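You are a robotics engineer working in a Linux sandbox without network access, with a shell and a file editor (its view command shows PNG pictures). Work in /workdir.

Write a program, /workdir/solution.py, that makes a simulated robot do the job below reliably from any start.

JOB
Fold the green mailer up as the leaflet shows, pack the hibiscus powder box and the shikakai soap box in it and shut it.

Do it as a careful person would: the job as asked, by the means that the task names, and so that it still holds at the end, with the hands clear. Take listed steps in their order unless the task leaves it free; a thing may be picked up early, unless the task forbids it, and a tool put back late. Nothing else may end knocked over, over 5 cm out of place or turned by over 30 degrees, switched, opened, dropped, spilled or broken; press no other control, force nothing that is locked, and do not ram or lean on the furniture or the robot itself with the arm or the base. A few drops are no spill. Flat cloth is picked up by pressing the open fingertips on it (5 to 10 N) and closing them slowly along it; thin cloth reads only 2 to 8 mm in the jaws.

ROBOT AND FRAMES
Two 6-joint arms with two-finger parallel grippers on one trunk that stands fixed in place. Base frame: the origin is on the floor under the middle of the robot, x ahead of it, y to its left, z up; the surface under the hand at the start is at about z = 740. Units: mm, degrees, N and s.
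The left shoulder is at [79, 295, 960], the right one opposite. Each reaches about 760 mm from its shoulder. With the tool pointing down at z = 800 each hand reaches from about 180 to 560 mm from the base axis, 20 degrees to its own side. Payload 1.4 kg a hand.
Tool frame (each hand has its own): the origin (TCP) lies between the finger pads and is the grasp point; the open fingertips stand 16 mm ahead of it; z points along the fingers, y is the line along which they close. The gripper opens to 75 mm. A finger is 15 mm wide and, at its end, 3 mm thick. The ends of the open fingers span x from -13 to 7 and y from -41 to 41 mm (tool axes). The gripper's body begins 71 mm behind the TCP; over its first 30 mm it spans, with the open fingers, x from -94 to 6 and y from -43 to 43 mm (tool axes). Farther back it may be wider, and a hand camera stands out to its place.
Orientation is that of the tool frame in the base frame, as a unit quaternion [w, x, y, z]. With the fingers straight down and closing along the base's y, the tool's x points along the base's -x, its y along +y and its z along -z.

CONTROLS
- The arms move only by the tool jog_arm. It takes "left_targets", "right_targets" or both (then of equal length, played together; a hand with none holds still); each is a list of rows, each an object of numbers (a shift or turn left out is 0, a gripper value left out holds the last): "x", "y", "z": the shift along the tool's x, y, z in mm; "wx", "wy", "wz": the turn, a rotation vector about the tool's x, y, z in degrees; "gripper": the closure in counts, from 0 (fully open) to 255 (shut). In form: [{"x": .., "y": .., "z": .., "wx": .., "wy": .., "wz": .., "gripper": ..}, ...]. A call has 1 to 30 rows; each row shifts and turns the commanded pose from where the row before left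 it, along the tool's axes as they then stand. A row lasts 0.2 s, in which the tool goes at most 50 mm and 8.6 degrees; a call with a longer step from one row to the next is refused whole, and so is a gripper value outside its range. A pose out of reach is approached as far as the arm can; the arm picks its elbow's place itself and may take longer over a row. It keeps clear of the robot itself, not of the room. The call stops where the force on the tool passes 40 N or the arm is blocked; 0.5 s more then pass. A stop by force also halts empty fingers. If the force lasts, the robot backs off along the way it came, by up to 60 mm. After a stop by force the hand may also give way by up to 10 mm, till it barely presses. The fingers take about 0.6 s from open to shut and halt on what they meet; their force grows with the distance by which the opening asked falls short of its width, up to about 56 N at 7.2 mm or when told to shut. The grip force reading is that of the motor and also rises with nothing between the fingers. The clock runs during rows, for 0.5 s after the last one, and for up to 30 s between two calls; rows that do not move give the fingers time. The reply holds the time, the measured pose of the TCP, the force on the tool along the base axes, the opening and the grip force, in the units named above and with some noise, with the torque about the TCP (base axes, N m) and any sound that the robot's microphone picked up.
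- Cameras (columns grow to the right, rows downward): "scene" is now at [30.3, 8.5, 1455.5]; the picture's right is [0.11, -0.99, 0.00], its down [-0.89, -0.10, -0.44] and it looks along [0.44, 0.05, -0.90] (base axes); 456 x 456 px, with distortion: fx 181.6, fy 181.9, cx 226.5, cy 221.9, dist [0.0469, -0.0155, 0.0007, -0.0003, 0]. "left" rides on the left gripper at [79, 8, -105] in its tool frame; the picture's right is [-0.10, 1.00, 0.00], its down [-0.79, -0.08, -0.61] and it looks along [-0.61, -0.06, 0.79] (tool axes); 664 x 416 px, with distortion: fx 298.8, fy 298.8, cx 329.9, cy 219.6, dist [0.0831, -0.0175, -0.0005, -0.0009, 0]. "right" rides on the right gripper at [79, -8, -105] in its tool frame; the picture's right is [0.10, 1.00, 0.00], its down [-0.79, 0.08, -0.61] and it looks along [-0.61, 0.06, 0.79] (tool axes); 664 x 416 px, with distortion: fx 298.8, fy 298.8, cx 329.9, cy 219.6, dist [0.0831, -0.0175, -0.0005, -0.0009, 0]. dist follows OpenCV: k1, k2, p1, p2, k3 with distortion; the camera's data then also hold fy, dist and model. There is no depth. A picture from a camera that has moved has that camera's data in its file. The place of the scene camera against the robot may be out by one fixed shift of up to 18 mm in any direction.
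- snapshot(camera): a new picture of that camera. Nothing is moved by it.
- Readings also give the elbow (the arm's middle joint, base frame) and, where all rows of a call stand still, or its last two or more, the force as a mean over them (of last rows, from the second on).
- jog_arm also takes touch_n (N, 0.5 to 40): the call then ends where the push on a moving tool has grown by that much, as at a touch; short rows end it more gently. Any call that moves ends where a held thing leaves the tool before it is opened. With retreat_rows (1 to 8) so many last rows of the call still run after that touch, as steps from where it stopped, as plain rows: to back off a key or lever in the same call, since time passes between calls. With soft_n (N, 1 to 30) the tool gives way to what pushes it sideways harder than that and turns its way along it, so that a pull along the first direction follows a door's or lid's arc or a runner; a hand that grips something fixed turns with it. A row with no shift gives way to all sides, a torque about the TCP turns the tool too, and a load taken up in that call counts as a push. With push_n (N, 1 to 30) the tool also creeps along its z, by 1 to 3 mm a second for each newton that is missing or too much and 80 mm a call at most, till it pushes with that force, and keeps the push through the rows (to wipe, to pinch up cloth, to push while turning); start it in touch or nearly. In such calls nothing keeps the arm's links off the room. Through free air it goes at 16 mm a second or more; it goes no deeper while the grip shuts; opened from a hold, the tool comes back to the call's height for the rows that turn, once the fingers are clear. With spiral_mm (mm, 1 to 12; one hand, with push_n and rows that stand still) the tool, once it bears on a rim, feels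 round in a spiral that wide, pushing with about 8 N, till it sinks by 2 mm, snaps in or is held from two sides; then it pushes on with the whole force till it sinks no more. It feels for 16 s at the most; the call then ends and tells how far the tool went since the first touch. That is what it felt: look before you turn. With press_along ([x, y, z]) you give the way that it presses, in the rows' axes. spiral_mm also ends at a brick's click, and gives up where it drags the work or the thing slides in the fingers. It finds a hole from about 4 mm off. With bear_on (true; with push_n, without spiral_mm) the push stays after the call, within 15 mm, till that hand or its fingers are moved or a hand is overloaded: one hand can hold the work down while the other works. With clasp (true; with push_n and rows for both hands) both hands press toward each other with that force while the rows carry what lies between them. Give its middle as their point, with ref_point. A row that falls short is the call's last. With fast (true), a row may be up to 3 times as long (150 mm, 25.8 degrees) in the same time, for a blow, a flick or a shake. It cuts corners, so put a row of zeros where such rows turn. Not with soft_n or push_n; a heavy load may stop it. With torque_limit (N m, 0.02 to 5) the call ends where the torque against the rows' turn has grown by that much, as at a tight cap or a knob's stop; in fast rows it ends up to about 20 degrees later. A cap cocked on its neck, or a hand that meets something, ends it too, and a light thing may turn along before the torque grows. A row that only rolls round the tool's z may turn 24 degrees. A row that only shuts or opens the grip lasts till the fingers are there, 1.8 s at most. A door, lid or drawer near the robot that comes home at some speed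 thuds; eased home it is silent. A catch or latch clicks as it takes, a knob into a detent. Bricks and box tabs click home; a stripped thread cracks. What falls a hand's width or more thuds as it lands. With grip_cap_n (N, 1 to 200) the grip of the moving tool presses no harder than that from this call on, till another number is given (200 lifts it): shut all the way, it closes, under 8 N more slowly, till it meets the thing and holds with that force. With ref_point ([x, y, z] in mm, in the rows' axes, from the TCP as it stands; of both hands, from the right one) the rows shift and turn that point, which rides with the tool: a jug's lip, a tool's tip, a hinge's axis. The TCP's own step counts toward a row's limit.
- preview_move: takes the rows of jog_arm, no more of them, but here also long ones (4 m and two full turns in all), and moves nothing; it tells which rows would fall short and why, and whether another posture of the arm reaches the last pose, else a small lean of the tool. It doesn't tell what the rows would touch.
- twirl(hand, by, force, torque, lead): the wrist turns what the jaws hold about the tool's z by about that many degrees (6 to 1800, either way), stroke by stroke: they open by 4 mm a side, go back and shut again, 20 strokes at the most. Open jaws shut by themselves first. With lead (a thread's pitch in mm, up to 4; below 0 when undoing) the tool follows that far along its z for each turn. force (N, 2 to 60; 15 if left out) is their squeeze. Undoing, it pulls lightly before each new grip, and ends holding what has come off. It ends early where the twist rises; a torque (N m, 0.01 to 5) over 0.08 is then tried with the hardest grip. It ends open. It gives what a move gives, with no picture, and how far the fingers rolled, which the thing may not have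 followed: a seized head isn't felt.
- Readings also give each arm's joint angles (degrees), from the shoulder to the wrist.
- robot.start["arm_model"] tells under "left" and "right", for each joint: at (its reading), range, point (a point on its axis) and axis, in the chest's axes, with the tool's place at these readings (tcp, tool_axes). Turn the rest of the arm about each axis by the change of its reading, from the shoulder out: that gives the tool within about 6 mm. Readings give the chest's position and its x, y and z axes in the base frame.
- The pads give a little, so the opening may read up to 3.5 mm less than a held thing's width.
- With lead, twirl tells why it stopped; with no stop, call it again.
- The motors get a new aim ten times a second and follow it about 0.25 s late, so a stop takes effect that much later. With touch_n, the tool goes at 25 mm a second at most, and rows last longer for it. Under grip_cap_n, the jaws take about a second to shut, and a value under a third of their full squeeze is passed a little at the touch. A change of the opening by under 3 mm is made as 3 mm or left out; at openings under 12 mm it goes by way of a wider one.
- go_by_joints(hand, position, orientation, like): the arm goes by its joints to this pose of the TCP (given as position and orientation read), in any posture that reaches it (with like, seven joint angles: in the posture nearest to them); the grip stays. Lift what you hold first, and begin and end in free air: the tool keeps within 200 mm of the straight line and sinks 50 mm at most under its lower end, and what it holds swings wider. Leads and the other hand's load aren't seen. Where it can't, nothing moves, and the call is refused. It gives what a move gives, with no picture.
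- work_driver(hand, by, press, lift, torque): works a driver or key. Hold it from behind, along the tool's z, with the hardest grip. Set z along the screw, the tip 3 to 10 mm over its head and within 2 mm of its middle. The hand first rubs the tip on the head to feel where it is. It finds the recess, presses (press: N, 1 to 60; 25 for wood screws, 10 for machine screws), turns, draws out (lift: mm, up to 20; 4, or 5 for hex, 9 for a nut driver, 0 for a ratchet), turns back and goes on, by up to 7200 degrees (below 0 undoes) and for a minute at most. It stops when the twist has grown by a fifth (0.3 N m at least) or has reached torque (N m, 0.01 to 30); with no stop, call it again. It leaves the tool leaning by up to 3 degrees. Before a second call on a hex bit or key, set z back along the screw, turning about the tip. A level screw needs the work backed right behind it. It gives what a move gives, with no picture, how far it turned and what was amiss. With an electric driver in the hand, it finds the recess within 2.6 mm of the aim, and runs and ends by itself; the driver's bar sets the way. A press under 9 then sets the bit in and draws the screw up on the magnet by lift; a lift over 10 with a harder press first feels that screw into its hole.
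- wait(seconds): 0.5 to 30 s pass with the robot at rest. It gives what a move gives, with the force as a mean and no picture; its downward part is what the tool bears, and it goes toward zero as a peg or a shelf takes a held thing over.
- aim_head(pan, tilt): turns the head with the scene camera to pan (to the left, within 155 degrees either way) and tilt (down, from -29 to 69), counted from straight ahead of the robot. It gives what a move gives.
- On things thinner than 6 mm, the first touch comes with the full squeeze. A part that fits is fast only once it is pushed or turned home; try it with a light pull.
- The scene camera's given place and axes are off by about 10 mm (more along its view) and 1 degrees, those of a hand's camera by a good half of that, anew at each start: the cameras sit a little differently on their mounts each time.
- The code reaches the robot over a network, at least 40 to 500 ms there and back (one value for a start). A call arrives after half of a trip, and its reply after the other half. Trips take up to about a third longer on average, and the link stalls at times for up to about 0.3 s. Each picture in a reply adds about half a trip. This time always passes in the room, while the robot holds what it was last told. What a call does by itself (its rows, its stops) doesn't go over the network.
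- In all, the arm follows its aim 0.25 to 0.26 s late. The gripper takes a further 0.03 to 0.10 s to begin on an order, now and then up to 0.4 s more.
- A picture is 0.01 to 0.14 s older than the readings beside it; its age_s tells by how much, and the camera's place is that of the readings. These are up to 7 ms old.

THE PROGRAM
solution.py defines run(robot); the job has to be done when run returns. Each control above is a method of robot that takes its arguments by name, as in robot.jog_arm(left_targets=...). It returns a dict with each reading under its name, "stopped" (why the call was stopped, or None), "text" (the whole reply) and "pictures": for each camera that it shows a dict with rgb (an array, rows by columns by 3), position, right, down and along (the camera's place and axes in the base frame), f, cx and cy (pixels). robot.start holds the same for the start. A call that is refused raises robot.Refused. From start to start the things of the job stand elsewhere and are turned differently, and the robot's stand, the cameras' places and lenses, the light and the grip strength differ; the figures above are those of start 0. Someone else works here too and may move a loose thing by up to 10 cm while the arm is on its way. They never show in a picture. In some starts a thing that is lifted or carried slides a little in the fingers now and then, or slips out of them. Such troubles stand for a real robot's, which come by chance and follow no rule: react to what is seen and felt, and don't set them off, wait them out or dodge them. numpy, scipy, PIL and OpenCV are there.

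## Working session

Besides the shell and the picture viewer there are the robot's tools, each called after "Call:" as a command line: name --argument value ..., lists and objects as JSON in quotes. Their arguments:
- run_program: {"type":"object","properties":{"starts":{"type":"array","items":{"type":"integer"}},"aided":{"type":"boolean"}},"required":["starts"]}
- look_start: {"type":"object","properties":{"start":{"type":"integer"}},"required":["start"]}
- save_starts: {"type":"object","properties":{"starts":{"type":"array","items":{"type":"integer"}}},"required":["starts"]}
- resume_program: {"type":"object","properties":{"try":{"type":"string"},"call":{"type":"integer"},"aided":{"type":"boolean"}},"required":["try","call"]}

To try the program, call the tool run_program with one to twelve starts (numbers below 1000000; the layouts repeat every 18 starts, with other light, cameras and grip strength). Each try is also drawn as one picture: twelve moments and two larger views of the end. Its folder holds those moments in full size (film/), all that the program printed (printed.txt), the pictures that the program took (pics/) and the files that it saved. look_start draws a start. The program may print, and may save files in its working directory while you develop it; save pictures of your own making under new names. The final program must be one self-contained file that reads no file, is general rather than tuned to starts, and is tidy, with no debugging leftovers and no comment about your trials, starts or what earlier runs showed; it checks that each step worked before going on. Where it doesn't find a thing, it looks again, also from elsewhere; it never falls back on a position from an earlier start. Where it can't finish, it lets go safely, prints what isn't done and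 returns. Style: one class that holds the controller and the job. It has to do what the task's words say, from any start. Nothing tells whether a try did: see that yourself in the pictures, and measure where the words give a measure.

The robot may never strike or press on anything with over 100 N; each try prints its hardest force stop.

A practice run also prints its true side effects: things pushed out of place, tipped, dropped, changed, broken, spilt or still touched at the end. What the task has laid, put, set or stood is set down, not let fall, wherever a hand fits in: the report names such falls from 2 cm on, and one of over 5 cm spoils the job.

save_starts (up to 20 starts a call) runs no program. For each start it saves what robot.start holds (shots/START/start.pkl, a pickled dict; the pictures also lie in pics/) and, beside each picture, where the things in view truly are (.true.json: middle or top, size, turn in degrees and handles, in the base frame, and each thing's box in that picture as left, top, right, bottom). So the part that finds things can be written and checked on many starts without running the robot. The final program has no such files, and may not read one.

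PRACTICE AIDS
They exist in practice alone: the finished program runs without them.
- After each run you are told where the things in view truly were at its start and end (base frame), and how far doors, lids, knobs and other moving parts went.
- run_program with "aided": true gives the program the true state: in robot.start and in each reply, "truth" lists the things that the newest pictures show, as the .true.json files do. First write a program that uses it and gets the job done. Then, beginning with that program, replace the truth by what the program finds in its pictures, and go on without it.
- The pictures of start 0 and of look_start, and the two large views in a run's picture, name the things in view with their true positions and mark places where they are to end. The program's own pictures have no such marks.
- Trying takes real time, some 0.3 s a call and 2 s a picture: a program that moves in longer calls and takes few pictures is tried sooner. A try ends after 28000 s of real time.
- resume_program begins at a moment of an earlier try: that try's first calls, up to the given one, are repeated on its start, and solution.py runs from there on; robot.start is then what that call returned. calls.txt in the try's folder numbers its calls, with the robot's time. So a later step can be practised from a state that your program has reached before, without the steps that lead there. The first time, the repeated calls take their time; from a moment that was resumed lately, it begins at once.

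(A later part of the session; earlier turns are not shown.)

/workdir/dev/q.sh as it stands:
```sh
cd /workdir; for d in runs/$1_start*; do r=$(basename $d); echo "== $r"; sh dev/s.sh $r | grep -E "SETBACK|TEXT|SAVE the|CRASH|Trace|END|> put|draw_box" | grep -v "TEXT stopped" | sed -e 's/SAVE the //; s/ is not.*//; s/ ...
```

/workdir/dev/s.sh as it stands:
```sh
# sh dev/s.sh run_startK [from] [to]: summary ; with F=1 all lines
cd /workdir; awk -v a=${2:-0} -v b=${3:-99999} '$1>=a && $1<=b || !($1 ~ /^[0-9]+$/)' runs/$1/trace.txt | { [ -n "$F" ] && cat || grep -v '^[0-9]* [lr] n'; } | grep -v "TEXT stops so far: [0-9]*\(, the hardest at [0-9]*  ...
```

```bash
cd /workdir; sh dev/q.sh 110 | cut -c1-600 | sed -e 's/t[0-9]* real[0-9]*//g; s/front wall;.*right ears;//' ; n=$(grep "SAVE the lid is not shut" runs/110_start308/trace.txt | cut -d' ' -f1); F=1 W=170 sh dev/s.sh 110_start308 $n | grep -v "TEXT stopped" | head -70
```

```text
== 110_start307
40 274 left ears;314 right side;423 left side;510 hibiscus;559 shikakai;573 SETBACK stopped in row 4 (left hand): the held thing left the tool;615 right wing;677 left wing;738 lid;829 END real1399 rss 314 cpu136;
== 110_start308
40 324 left ears;363 right side;460 left side;547 hibiscus;593 shikakai;621 right wing;670 left wing;734 lid;833 SETBACK there is no place to look from;838 SETBACK there is no place to look from;997 END real1727 rss 318 cpu168;
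== 110_start309
40 444 left ears;496 right side;592 left side;685 hibiscus;714 shikakai;757 right wing;822 left wing;880 lid;946 SETBACK stopped in row 3 (left hand): the held thing left the tool;951 SETBACK stopped in row 1 (left hand): the held thing left the tool;954 SETBACK stopped in row 1 (left hand): the held thing left the tool;960 SETBACK stopped in row 6 (left hand): the held
== 110_start311
40 537 SETBACK there is no place to look from;580 left ears;633 right side;726 left side;813 hibiscus;845 > put right hibiscus 260,-460,-80;876 shikakai;908 > put right shikakai 620,-140,40;941 right wing;1003 left wing;1066 lid;1157 END real1687 rss 318 cpu196;
== 110_start312
40 384 left ears;424 right side;514 left side;526 > put left hibiscus 560,320,80;612 hibiscus;629 > put left hibiscus 340,180,20;663 shikakai;692 right wing;754 left wing;815 lid;906 END real1540 rss 317 cpu158;
== 110_start313
40 350 left ears;404 right side;503 left side;594 hibiscus;629 > put right hibiscus 260,-220,80;665 shikakai;708 right wing;770 left wing;829 lid;920 END real1517 rss 318 cpu149;
== 110_start314
40 327 left ears;373 TEXT left hand out of reach, approached as far as the arm can: row 7 (row 7: the arm would meet the other ;399 right side;495 left side;578 hibiscus;596 > put left hibiscus 440,140,20;617 > put right hibiscus 440,140,60;618 SETBACK stopped in row 4 (right hand): the held thing left the tool;675 shikakai;705 right wing;764 left wing;826 lid;915 END real1502 rss 318 cpu152;
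== 110_start315
40 333 left ears;369 right side;461 left side;544 hibiscus;562 > put left hibiscus 400,180,40;601 shikakai;630 right wing;695 left wing;759 lid;849 END real1583 rss 319 cpu143;
== 110_start316
40 252 left ears;283 > put left shikakai 460,320,0;343 right side;442 left side;456 > put left shikakai 340,320,40;547 hibiscus;599 shikakai;629 right wing;693 left wing;756 lid;846 END real1528 rss 317 cpu150;
== 110_start317
40 360 left ears;415 right side;513 left side;552 SETBACK stopped in row 7 (left hand): the held thing left the tool;630 hibiscus;675 shikakai;705 right wing;752 left wing;800 lid;886 END real1578 rss 318 cpu150;
== 110_start318
40 341 left ears;395 right side;489 left side;576 hibiscus;585 > draw_box hibiscus;605 > draw_box hibiscus;629 SETBACK stopped in row 4 (right hand): the held thing left the tool;820 END real1326 rss 316 cpu152;
== 110_start319
40 312 left ears;327 > put left shikakai 320,320,-120;387 right side;481 left side;570 hibiscus;612 shikakai;643 right wing;706 left wing;770 lid;861 END real1500 rss 317 cpu148;
734 LOOK 0.79 4s 464,-79,-82 mv2.4,-4.2,-0.3 f=90 b=90 oR=86/90 tR=82/79 iR=98/100 beR=90 feR=90 wR=92 oL=91 tL=82 iL=98 beL=90 feL=90 wL=95
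734 SAVE the lid is not shut t1729 real1301
735 COURSE 464,-79,-82 -> 460,-20,-68 cost 0 togo 28
735 > carry
736 r n4 fly 236,-279,1035 e5 mv-2.4,-4.2,0.3   
737 l n7 g-28,-57,110 e-3,2,5 F-2,-1,-1 op31.8/0 mv-2.4,-4.2,0.3   
739 l n2 g-28,-57,76 e-2,2,7 F0,1,1 op31.8/0 mv-2.4,-4.2,0.3   
740 l n1 g-28,-57,76 e-2,2,1 F-0,0,0 op31.8/0 mv-2.4,-4.2,0.3   
741 l n1 g-28,-57,76 e0,-1,-1 F-0,0,1 op31.8/0 mv-2.4,-4.2,0.3   
742 l n1 g-28,-57,76 e1,0,-0 F-3,-3,-1 op31.8/0 mv-2.4,-4.2,0.3   
743 l n5 g-28,-57,36 e3,2,-0 F0,0,1 op31.8/0 mv-2.4,-4.2,0.3   
744 l n4 g-28,-57,36 e3,1,-1 F2,1,1 op2.2/58 mv-2.9,-0.1,0.3   
745 l n8 g-28,-57,36 e6,-1,-0 F5,2,0 op2.2/58 mv3.1,-5.6,-1.5   
746 l n9 g-28,-57,114 e1,-2,-7 F-0,-0,-2 op30.3/0 mv2.2,-5.2,-1.5   
747 l n6 fly 343,86,961 e1 mv2.2,-5.2,-1.5   
749 r n8 fly 476,-182,961 e7 mv2.2,-5.2,-1.5   
750 LOOK 0.83 4s 459,-23,-68 mv0.2,-3.5,-0.6 f=89 b=90 oR=90 tR=82/79 iR=98/100 beR=90 feR=90 wR=92 oL=91 tL=82 iL=98 beL=90 feL=90 wL=94
750 PREP lid is not shu 459,-23,-68 -1 left leeway 14 18s
750 SAVE prepared t1754 real1319
751 l n15 fly 239,284,1034 e3 mv-0.2,-3.5,0.6   
752 r n8 fly 235,-278,1036 e6 mv-0.2,-3.5,0.6   
753 > hold_front
754 r n17 g-42,-58,110 e-4,-1,2 F-1,5,-0 op31.8/0 mv-0.2,-3.5,0.6   
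756 r n2 g-42,-58,76 e-2,1,3 F-1,-0,0 op31.8/0 mv-0.2,-3.5,0.6   
757 r n1 g-42,-58,76 e0,0,0 F1,-1,0 op31.8/0 mv-0.2,-3.5,0.6   
758 r n5 g-42,-57,36 e-0,0,-1 F-0,0,0 op31.8/0 mv-0.2,-3.5,0.6   
759 r n4 g-42,-57,36 e-1,-1,-1 F0,1,-0 op2.2/58 mv-0.6,-2.6,-0.4   
760 r n12 g-42,-57,35 e-2,-1,-2 F-0,-1,16 op2.2/58 mv-0.6,-2.6,-0.4   
761 l n6 fly 367,167,952 e4 mv-0.6,-2.6,-0.4   
763 l n6 fly 303,-8,1038 e5 mv-0.6,-2.6,-0.4   
764 LOOK 0.80 5s 461,-26,-68 mv3.4,-3.5,-0.3 f=89 b=90 oR=89 tR=82/79 iR=98/100 beR=90 feR=90 wR=93 oL=88 tL=82 iL=98 beL=90 feL=90 wL=93
764 > crease_flap tuck
765 l n15 g101,58,253 e0,1,3 F0,-0,-0 op35.9/0 mv3.4,-3.5,-0.3   
766 l n1 g80,58,233 e1,0,5 F1,0,1 op35.9/0 mv3.4,-3.5,-0.3   
767 l n1 g80,58,233 e0,2,1 F1,0,0 op35.9/0 mv3.4,-3.5,-0.3   
768 l n1 g80,58,233 e1,1,-2 F1,-1,0 op35.9/0 mv3.4,-3.5,-0.3   
769 l n1 g80,58,233 e0,-0,-2 F-2,2,0 op35.9/0 mv3.4,-3.5,-0.3   
770 l n4 g57,58,210 e1,-1,-0 F1,-1,-0 op35.9/0 mv3.4,-3.5,-0.3   
771 l n4 g57,58,210 e-0,-0,-0 F1,1,2 op2.2/58 mv3.4,-3.5,-0.3   
772 l n21 g57,24,183 e2,3,-2 F3,-2,6 op1.9/58 mv3.4,-3.5,-0.3 tuck=77  
774 l n13 g91,11,226 e-0,-1,-1 F-3,1,-0 op35.9/0 mv3.4,-3.5,-0.3 tuck=43  
775 l n22 fly 438,130,960 e4 mv3.4,-3.5,-0.3   
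777 l n18 fly 396,-6,925 e4 mv3.4,-3.5,-0.3   
778 LOOK 0.79 8s 461,-25,-68 mv2.7,-3.7,-0.4 f=90 b=89 tuck=42 oR=90 tR=82/79 iR=98/100 beR=90 feR=90 wR=92 oL=89 tL=82 iL=98 beL=90 feL=90 wL=94
779 r n11 g-42,-57,113 e1,-2,-8 F0,-1,-1 op30.0/0 mv2.7,-3.7,-0.4   
780 r n15 fly 239,-282,1034 e4 mv2.7,-3.7,-0.4   
781 l n8 fly 458,-3,1016 e5 mv2.7,-3.7,-0.4   
783 l n19 fly 423,150,912 e6 mv2.7,-3.7,-0.4   
784 LOOK 0.67 3s 460,-24,-68 mv0.9,-2.4,-0.2 f=89 b=89 tuck=123/43 oR=89 tR=82/79 iR=98/100 beR=90 feR=90 wR=92 [L] wL=95
784 > squeeze_flap tuck
785 l n16 g20,45,228 e3,4,-3 F2,-2,-1 op54.8/0 mv-3.9,-1.1,1.8   
787 l n1 g20,44,199 e2,2,-2 F2,-1,0 op54.8/0 mv-3.9,-1.1,1.8   
788 l n1 g20,44,199 e0,-1,-2 F1,1,-1 op54.8/0 mv-3.9,-1.1,1.8   
789 l n1 g20,44,199 e-2,0,3 F5,-4,-2 op54.8/0 mv-3.9,-1.1,1.8   
790 l n1 g20,44,199 e0,2,2 F-2,2,2 op54.8/0 mv-3.9,-1.1,1.8   
791 l n8 g20,44,180 e1,-1,2 F-4,3,1 op54.8/0 mv-3.9,-1.1,1.8   
792 l n14 g20,42,154 e14,-5,-16 F4,-4,-0 op40.0/0 mv-4.4,-2.4,0.8 tuck=38  
793 l n4 g20,45,146 e11,-4,-7 F1,-0,1 op32.6/3 mv-8.7,-5.2,-1.2 lid=-3  
794 l n3 g20,45,158 e12,-7,-17 F3,-3,-1 op32.2/0 mv-8.3,-6.2,-2.2 tuck=34  
795 l n2 g20,35,156 e12,-6,-17 F-4,5,2 op32.2/1 mv-8.0,-7.1,-2.2 lid=3  
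796 l n3 g20,24,152 e14,-6,-18 F0,2,2 op32.2/1 mv-7.8,-10.2,-2.2 b=91 lid=8 tuck=36  
797 l n3 g20,14,148 e13,-6,-16 F-2,3,2 op32.2/1 mv-9.1,-15.1,-3.2 lid=12 tuck=38  
798 l n3 g20,5,143 e10,-5,-15 F1,1,4 op32.2/2 mv-11.9,-21.6,-3.2 lid=16 tuck=42  
799 l n3 g20,-4,136 e8,-2,-11 F-1,2,2 op32.6/3 mv-11.9,-21.6,-3.2 lid=22  
800 l n3 g20,-11,129 e7,-3,-7 F-1,3,3 op32.2/0 mv-13.5,-25.5,-2.2 lid=27 tuck=44  
801 l n3 g20,-18,120 e6,-2,-5 F1,1,5 op32.2/1 mv-13.2,-26.4,-2.2 lid=34  
802 l n3 g20,-24,111 e3,-1,-2 F1,-1,4 op32.2/2 mv-15.0,-27.1,-2.2 lid=40 tuck=46  
803 l n3 g20,-29,102 e1,-1,1 F2,1,6 op32.6/2 mv-16.3,-26.6,-2.2 lid=47  
804 l n3 g20,-33,92 e0,-1,-1 F1,-1,5 op32.2/2 mv-19.3,-24.5,-2.2 lid=57 tuck=42  
805 r n16 g-45,13,150 e-2,-1,-0 F-1,-1,0 op0.0/43 mv-19.3,-24.5,-2.2   
```

```bash
cd /workdir; F=1 W=170 sh dev/s.sh 110_start308 806 840 | grep -v "TEXT stopped"; F=1 W=170 sh dev/s.sh 110_start318 576 645 | grep -v "TEXT stopped"; grep -n "def scan_folds" -A22 src/b_vision.py
```

```text
806 r n2 g-45,-6,108 e-2,-1,-4 F-0,4,1 op0.0/43 mv-19.3,-24.5,-2.2   
807 r n1 g-45,-6,108 e-1,-1,-2 F-1,1,-1 op0.0/43 mv-19.3,-24.5,-2.2   
808 r n1 g-45,-6,108 e1,0,0 F-1,0,-1 op0.0/43 mv-19.3,-24.5,-2.2   
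809 r n1 g-45,-6,108 e-1,1,1 F-1,3,-0 op0.0/43 mv-19.3,-24.5,-2.2   
810 r n7 g-45,-12,95 e1,5,1 F-2,6,1 op0.0/43 mv-19.3,-24.5,-2.2   
811 l n22 g55,-57,141 e-1,1,-1 F-1,-0,-1 op41.4/0 mv-19.3,-24.5,-2.2 lid=51 tuck=28  
812 r n13 g-45,-18,64 e-1,29,21 F1,2,6 op0.0/43 mv-18.9,-25.5,-2.2 tuck=30  
813 r n5 g-46,11,82 e-3,12,-6 F2,-3,6 op0.0/43 mv-18.9,-25.5,-2.2 lid=49 tuck=34  
816 r n40 g-49,23,90 e-1,1,-3 F1,-6,-1 op0.0/43 mv-17.1,-40.9,2.8 lid=34  
817 r n2 g-50,23,147 e1,2,-2 F1,-7,-2 op0.0/43 mv-17.1,-40.9,2.8   
818 l n14 fly 536,154,966 e4 mv93.8,56.2,19.8 lift81,27 wR=87 tuck=-2  
820 r n4 fly 569,-133,966 e5 mv93.4,57.2,19.8 lift80,26   
822 l n11 fly 236,289,1033 e5 mv272.4,-104.9,-47.2 lift153,35   
823 r n14 fly 240,-286,1035 e5 mv273.0,-103.6,-48.2 lift151,34 lid=31  
825 l n18 fly 475,186,948 e52 mv-57.6,220.5,-160.4 lift105,77 lid=38  
827 r n12 fly 483,15,942 e4 mv-56.6,220.5,-160.4 lift105,77   
829 l n18 fly 236,288,1032 e5 mv47.6,-86.2,-83.4 lift111,11 lid=4 wR=68 tuck=1  
830 r n12 fly 240,-285,1035 e4 mv47.6,-86.2,-84.4 lift111,11   
832 l n6 fly 299,129,982 e7 mv-129.1,241.1,-175.9 lift60,27 wR=65  
833 SETBACK there is no place to look from
833 > recover
834 l n7 fly 235,286,1032 e3 mv-104.8,79.5,-143.9 lift112,11 b=90 wR=64  
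837 l n17 fly 424,186,960 e101 mv82.8,96.8,-45.9 lift81,60 tR=95 lid=24 iR=85 tuck=4  
838 SETBACK there is no place to look from
838 > recover
839 l n18 fly 231,288,1030 e8 mv-48.8,117.1,-143.9 lift148,17 lid=5 wR=76  
576 LOOK 0.81 3s 425,-139,-89 mv5.2,6.7,-0.2 f=89 b=89 [R] [L]
576 SAVE the hibiscus powder box is not packed t1444 real1080
577 COURSE 425,-139,-89 -> 380,-120,-105 cost 200 togo 220
577 PREP hibiscus powde 425,-139,-89 1 right leeway 10 9s
577 SAVE prepared t1444 real1089
578 l n10 fly 239,287,1032 e5 mv-5.2,6.7,0.2   
579 r n14 fly 235,-284,1034 e2 mv-5.2,6.7,0.2   
580 l n10 fly 485,108,929 e1 mv-5.2,6.7,0.2   
581 BOX hibi 679,9,43 true 682,15,749,-136,0
582 l n11 fly 240,287,1032 e5 mv-5.2,6.7,0.2   
582 > park hibiscus powder box
583 l n13 fly 513,110,961 e5 mv-5.2,6.7,0.2   
584 BOX hibi 677,8,43 true 682,15,749,-136,0
585 l n13 fly 240,284,1031 e5 mv-5.2,6.7,0.2   
585 > draw_box hibiscus powder box
586 l n24 g-143,254,73 e1,0,2 F1,-1,0 op0.0/37 mv-5.2,6.7,0.2   
588 l n2 g-143,254,27 e-0,-3,-2 F-2,-5,2 op0.0/38 mv-5.2,6.7,0.2   
589 l n1 g-143,254,27 e2,2,4 F-1,-3,1 op0.0/37 mv-5.2,6.7,0.2   
590 l n1 g-143,254,27 e1,1,1 F-1,-3,2 op0.0/37 mv-5.2,6.7,0.2   
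591 l n1 g-143,254,27 e-0,-1,-2 F1,1,-0 op0.0/37 mv-5.2,6.7,0.2   
592 l n9 g-143,254,18 e1,3,2 F1,2,5 op0.0/37 mv-5.2,6.7,0.2   
593 l n11 g-236,163,18 e-3,-5,-15 F2,4,2 op0.0/37 mv-5.2,6.7,0.2   
594 l n4 g-239,159,58 e-1,0,-6 F1,2,-2 op0.0/37 mv-5.2,6.7,0.2   
595 l n24 fly 240,285,1032 e5 mv-5.2,6.7,0.2   
596 l n12 fly 523,62,865 e4 mv-5.2,6.7,0.2   
598 l n12 fly 240,286,1031 e5 mv-5.2,6.7,0.2   
600 l n12 fly 545,-6,976 e2 mv-5.2,6.7,0.2   
601 BOX hibi 643,44,43 true 646,50,749,-137,0
602 l n13 fly 240,287,1032 e6 mv-5.2,6.7,0.2   
602 > park hibiscus powder box
603 l n13 fly 469,56,849 e3 mv-5.2,6.7,0.2   
604 BOX hibi 641,45,43 true 646,50,749,-137,0
605 l n13 fly 238,286,1031 e5 mv-5.2,6.7,0.2   
605 > draw_box hibiscus powder box
606 l n20 g-181,218,73 e2,-0,2 F1,2,0 op0.0/37 mv-5.2,6.7,0.2   
608 l n2 g-181,218,27 e1,-0,1 F-2,-4,1 op0.0/37 mv-5.2,6.7,0.2   
609 l n1 g-181,218,27 e1,1,1 F-0,2,1 op0.0/38 mv-5.2,6.7,0.2   
610 l n1 g-181,218,27 e0,-0,-2 F1,3,0 op0.0/37 mv-5.2,6.7,0.2   
611 l n1 g-181,218,27 e-1,-1,-4 F-0,-0,0 op0.0/37 mv-5.2,6.7,0.2   
612 l n7 g-181,218,18 e1,2,1 F1,1,6 op0.0/37 mv-5.2,6.7,0.2   
613 l n11 g-216,93,18 e2,5,1 F1,4,6 op0.0/37 mv-0.6,-25.4,20.2 wL=6  
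614 l n5 g-215,98,74 e-4,-1,-7 F1,-0,-1 op0.0/37 mv-0.6,-26.4,21.2   
615 l n15 fly 240,287,1032 e6 mv-0.6,-28.4,22.2   
616 l n11 g-215,98,74 e-24,-13,1 F-1,-2,1 op0.0/37 mv-0.6,-28.4,22.2   
617 BOX hibi 524,79,43 true 528,84,749,-137,0
618 l n11 fly 240,286,1032 e5 mv-0.6,-28.4,22.2   
618 > pick right hibiscus powder box 524,79,43
619 r n22 g-216,101,80 e-1,-0,8 F2,-2,-0 op74.9/0 mv-1.6,-26.4,22.2 lift13,13   
622 r n2 g-216,101,36 e-1,-1,5 F-0,-0,1 op74.9/0 mv-4.5,-21.4,21.2 lift27,28   
623 r n1 g-216,101,36 e-1,-1,0 F-1,2,-0 op74.9/0 mv-4.5,-20.4,21.2 lift28,30   
624 r n1 g-216,101,36 e-0,-1,-0 F1,-1,0 op74.9/0 mv-4.5,-20.4,21.2 lift28,30   
625 r n3 g-216,101,11 e-2,2,6 F1,-1,1 op74.9/0 mv-6.5,-16.3,21.2 lift35,38   
626 r n1 g-216,101,11 e-2,2,6 F-2,3,3 op74.9/0 mv-5.5,-16.3,21.2 lift34,37 wL=4  
627 r n1 g-216,101,11 e-1,2,7 F-2,3,5 op74.9/0 mv-5.5,-17.3,21.2 lift33,36   
628 r n7 g-216,101,11 e-2,2,6 F-2,1,5 op50.7/15 mv-5.5,-17.3,21.2 lift33,36   
629 SETBACK stopped in row 4 (right hand): the held thing left the tool; the commanded pose is now the measured one
629 r n4 g-216,101,60 e5,-10,-24 F-1,2,-1 op35.7/1 mv-5.4,-14.3,22.2 lift37,41   stopped in row 4 (right hand): the held thing left the tool; the commanded pose is now th
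629 > recover
630 l n2 fly 236,285,1033 e2 mv-5.5,-15.3,22.2 lift37,40   
631 r n13 g-216,101,60 e4,-8,35 F4,-6,-1 op33.1/0 mv-0.2,0.6,37.2 lift56,82   
632 r n20 fly 237,-284,1036 e1 mv-0.2,0.6,37.2 lift56,82   
635 l n13 fly 306,-3,980 e3 mv-0.2,0.6,37.2 lift56,82   
637 r n4 fly 376,-251,1018 e3 mv-0.2,0.6,37.2 lift56,82   
639 l n15 fly 238,283,1036 e2 mv-0.2,0.6,37.2 lift56,82   
640 r n4 fly 237,-284,1036 e1 mv-0.2,0.6,37.2 lift56,82   
642 l n17 fly 487,81,1036 e1 mv-3.2,-58.1,-0.4 lift56,82   
644 r n16 fly 478,-254,1038 e2 mv-3.2,-58.1,-0.4 lift56,82   
211:def scan_folds(views, pose, angles, names, candidates):
212-    """The angles of a chain of folds that explain the pictures best; they are kept unless clearly beaten."""
213-    chosen = np.isin(EDGE_PANEL, [list(PANELS).index(name) for name in carried_by(names[0])])
214-    candidates = np.r_[[[angles[name] for name in names]], candidates]
215-    scores = -0.08 * norm(candidates - candidates[0])
216-    scores[0] += 4
217-    for i, candidate in enumerate(candidates):
218-        frames = placed_frames(pose, {**angles, **dict(zip(names, candidate))})
219-        for view in views:
220-            edges = find_edges(view, frames, 3, chosen)
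221-            support = np.exp(-np.square(edge_errors(view, frames, edges) / 2.5)).sum()
222-            scores[i] += support - 0.3 * edges.expected + covered_green(view, frames) / 120
223-    return {**angles, **dict(zip(names, candidates[np.argmax(scores)]))}
224-
225-
226-def fit_mailer(views, doubts, pose, angles, spreads, reaches=(9, 5, 3, 2)):
227-    """Fits pose and folds to the edges in several views.
228-
229-    doubts: how far each camera may be off (mm, degrees); spreads: how far each free fold may be.
230-    The fit's share is the part of the expected edges that was found.
231-    """
232-    free = list(spreads)
233-    scale = np.r_[15, 15, 6, list(spreads.values()), np.repeat(doubts, 3)]
```

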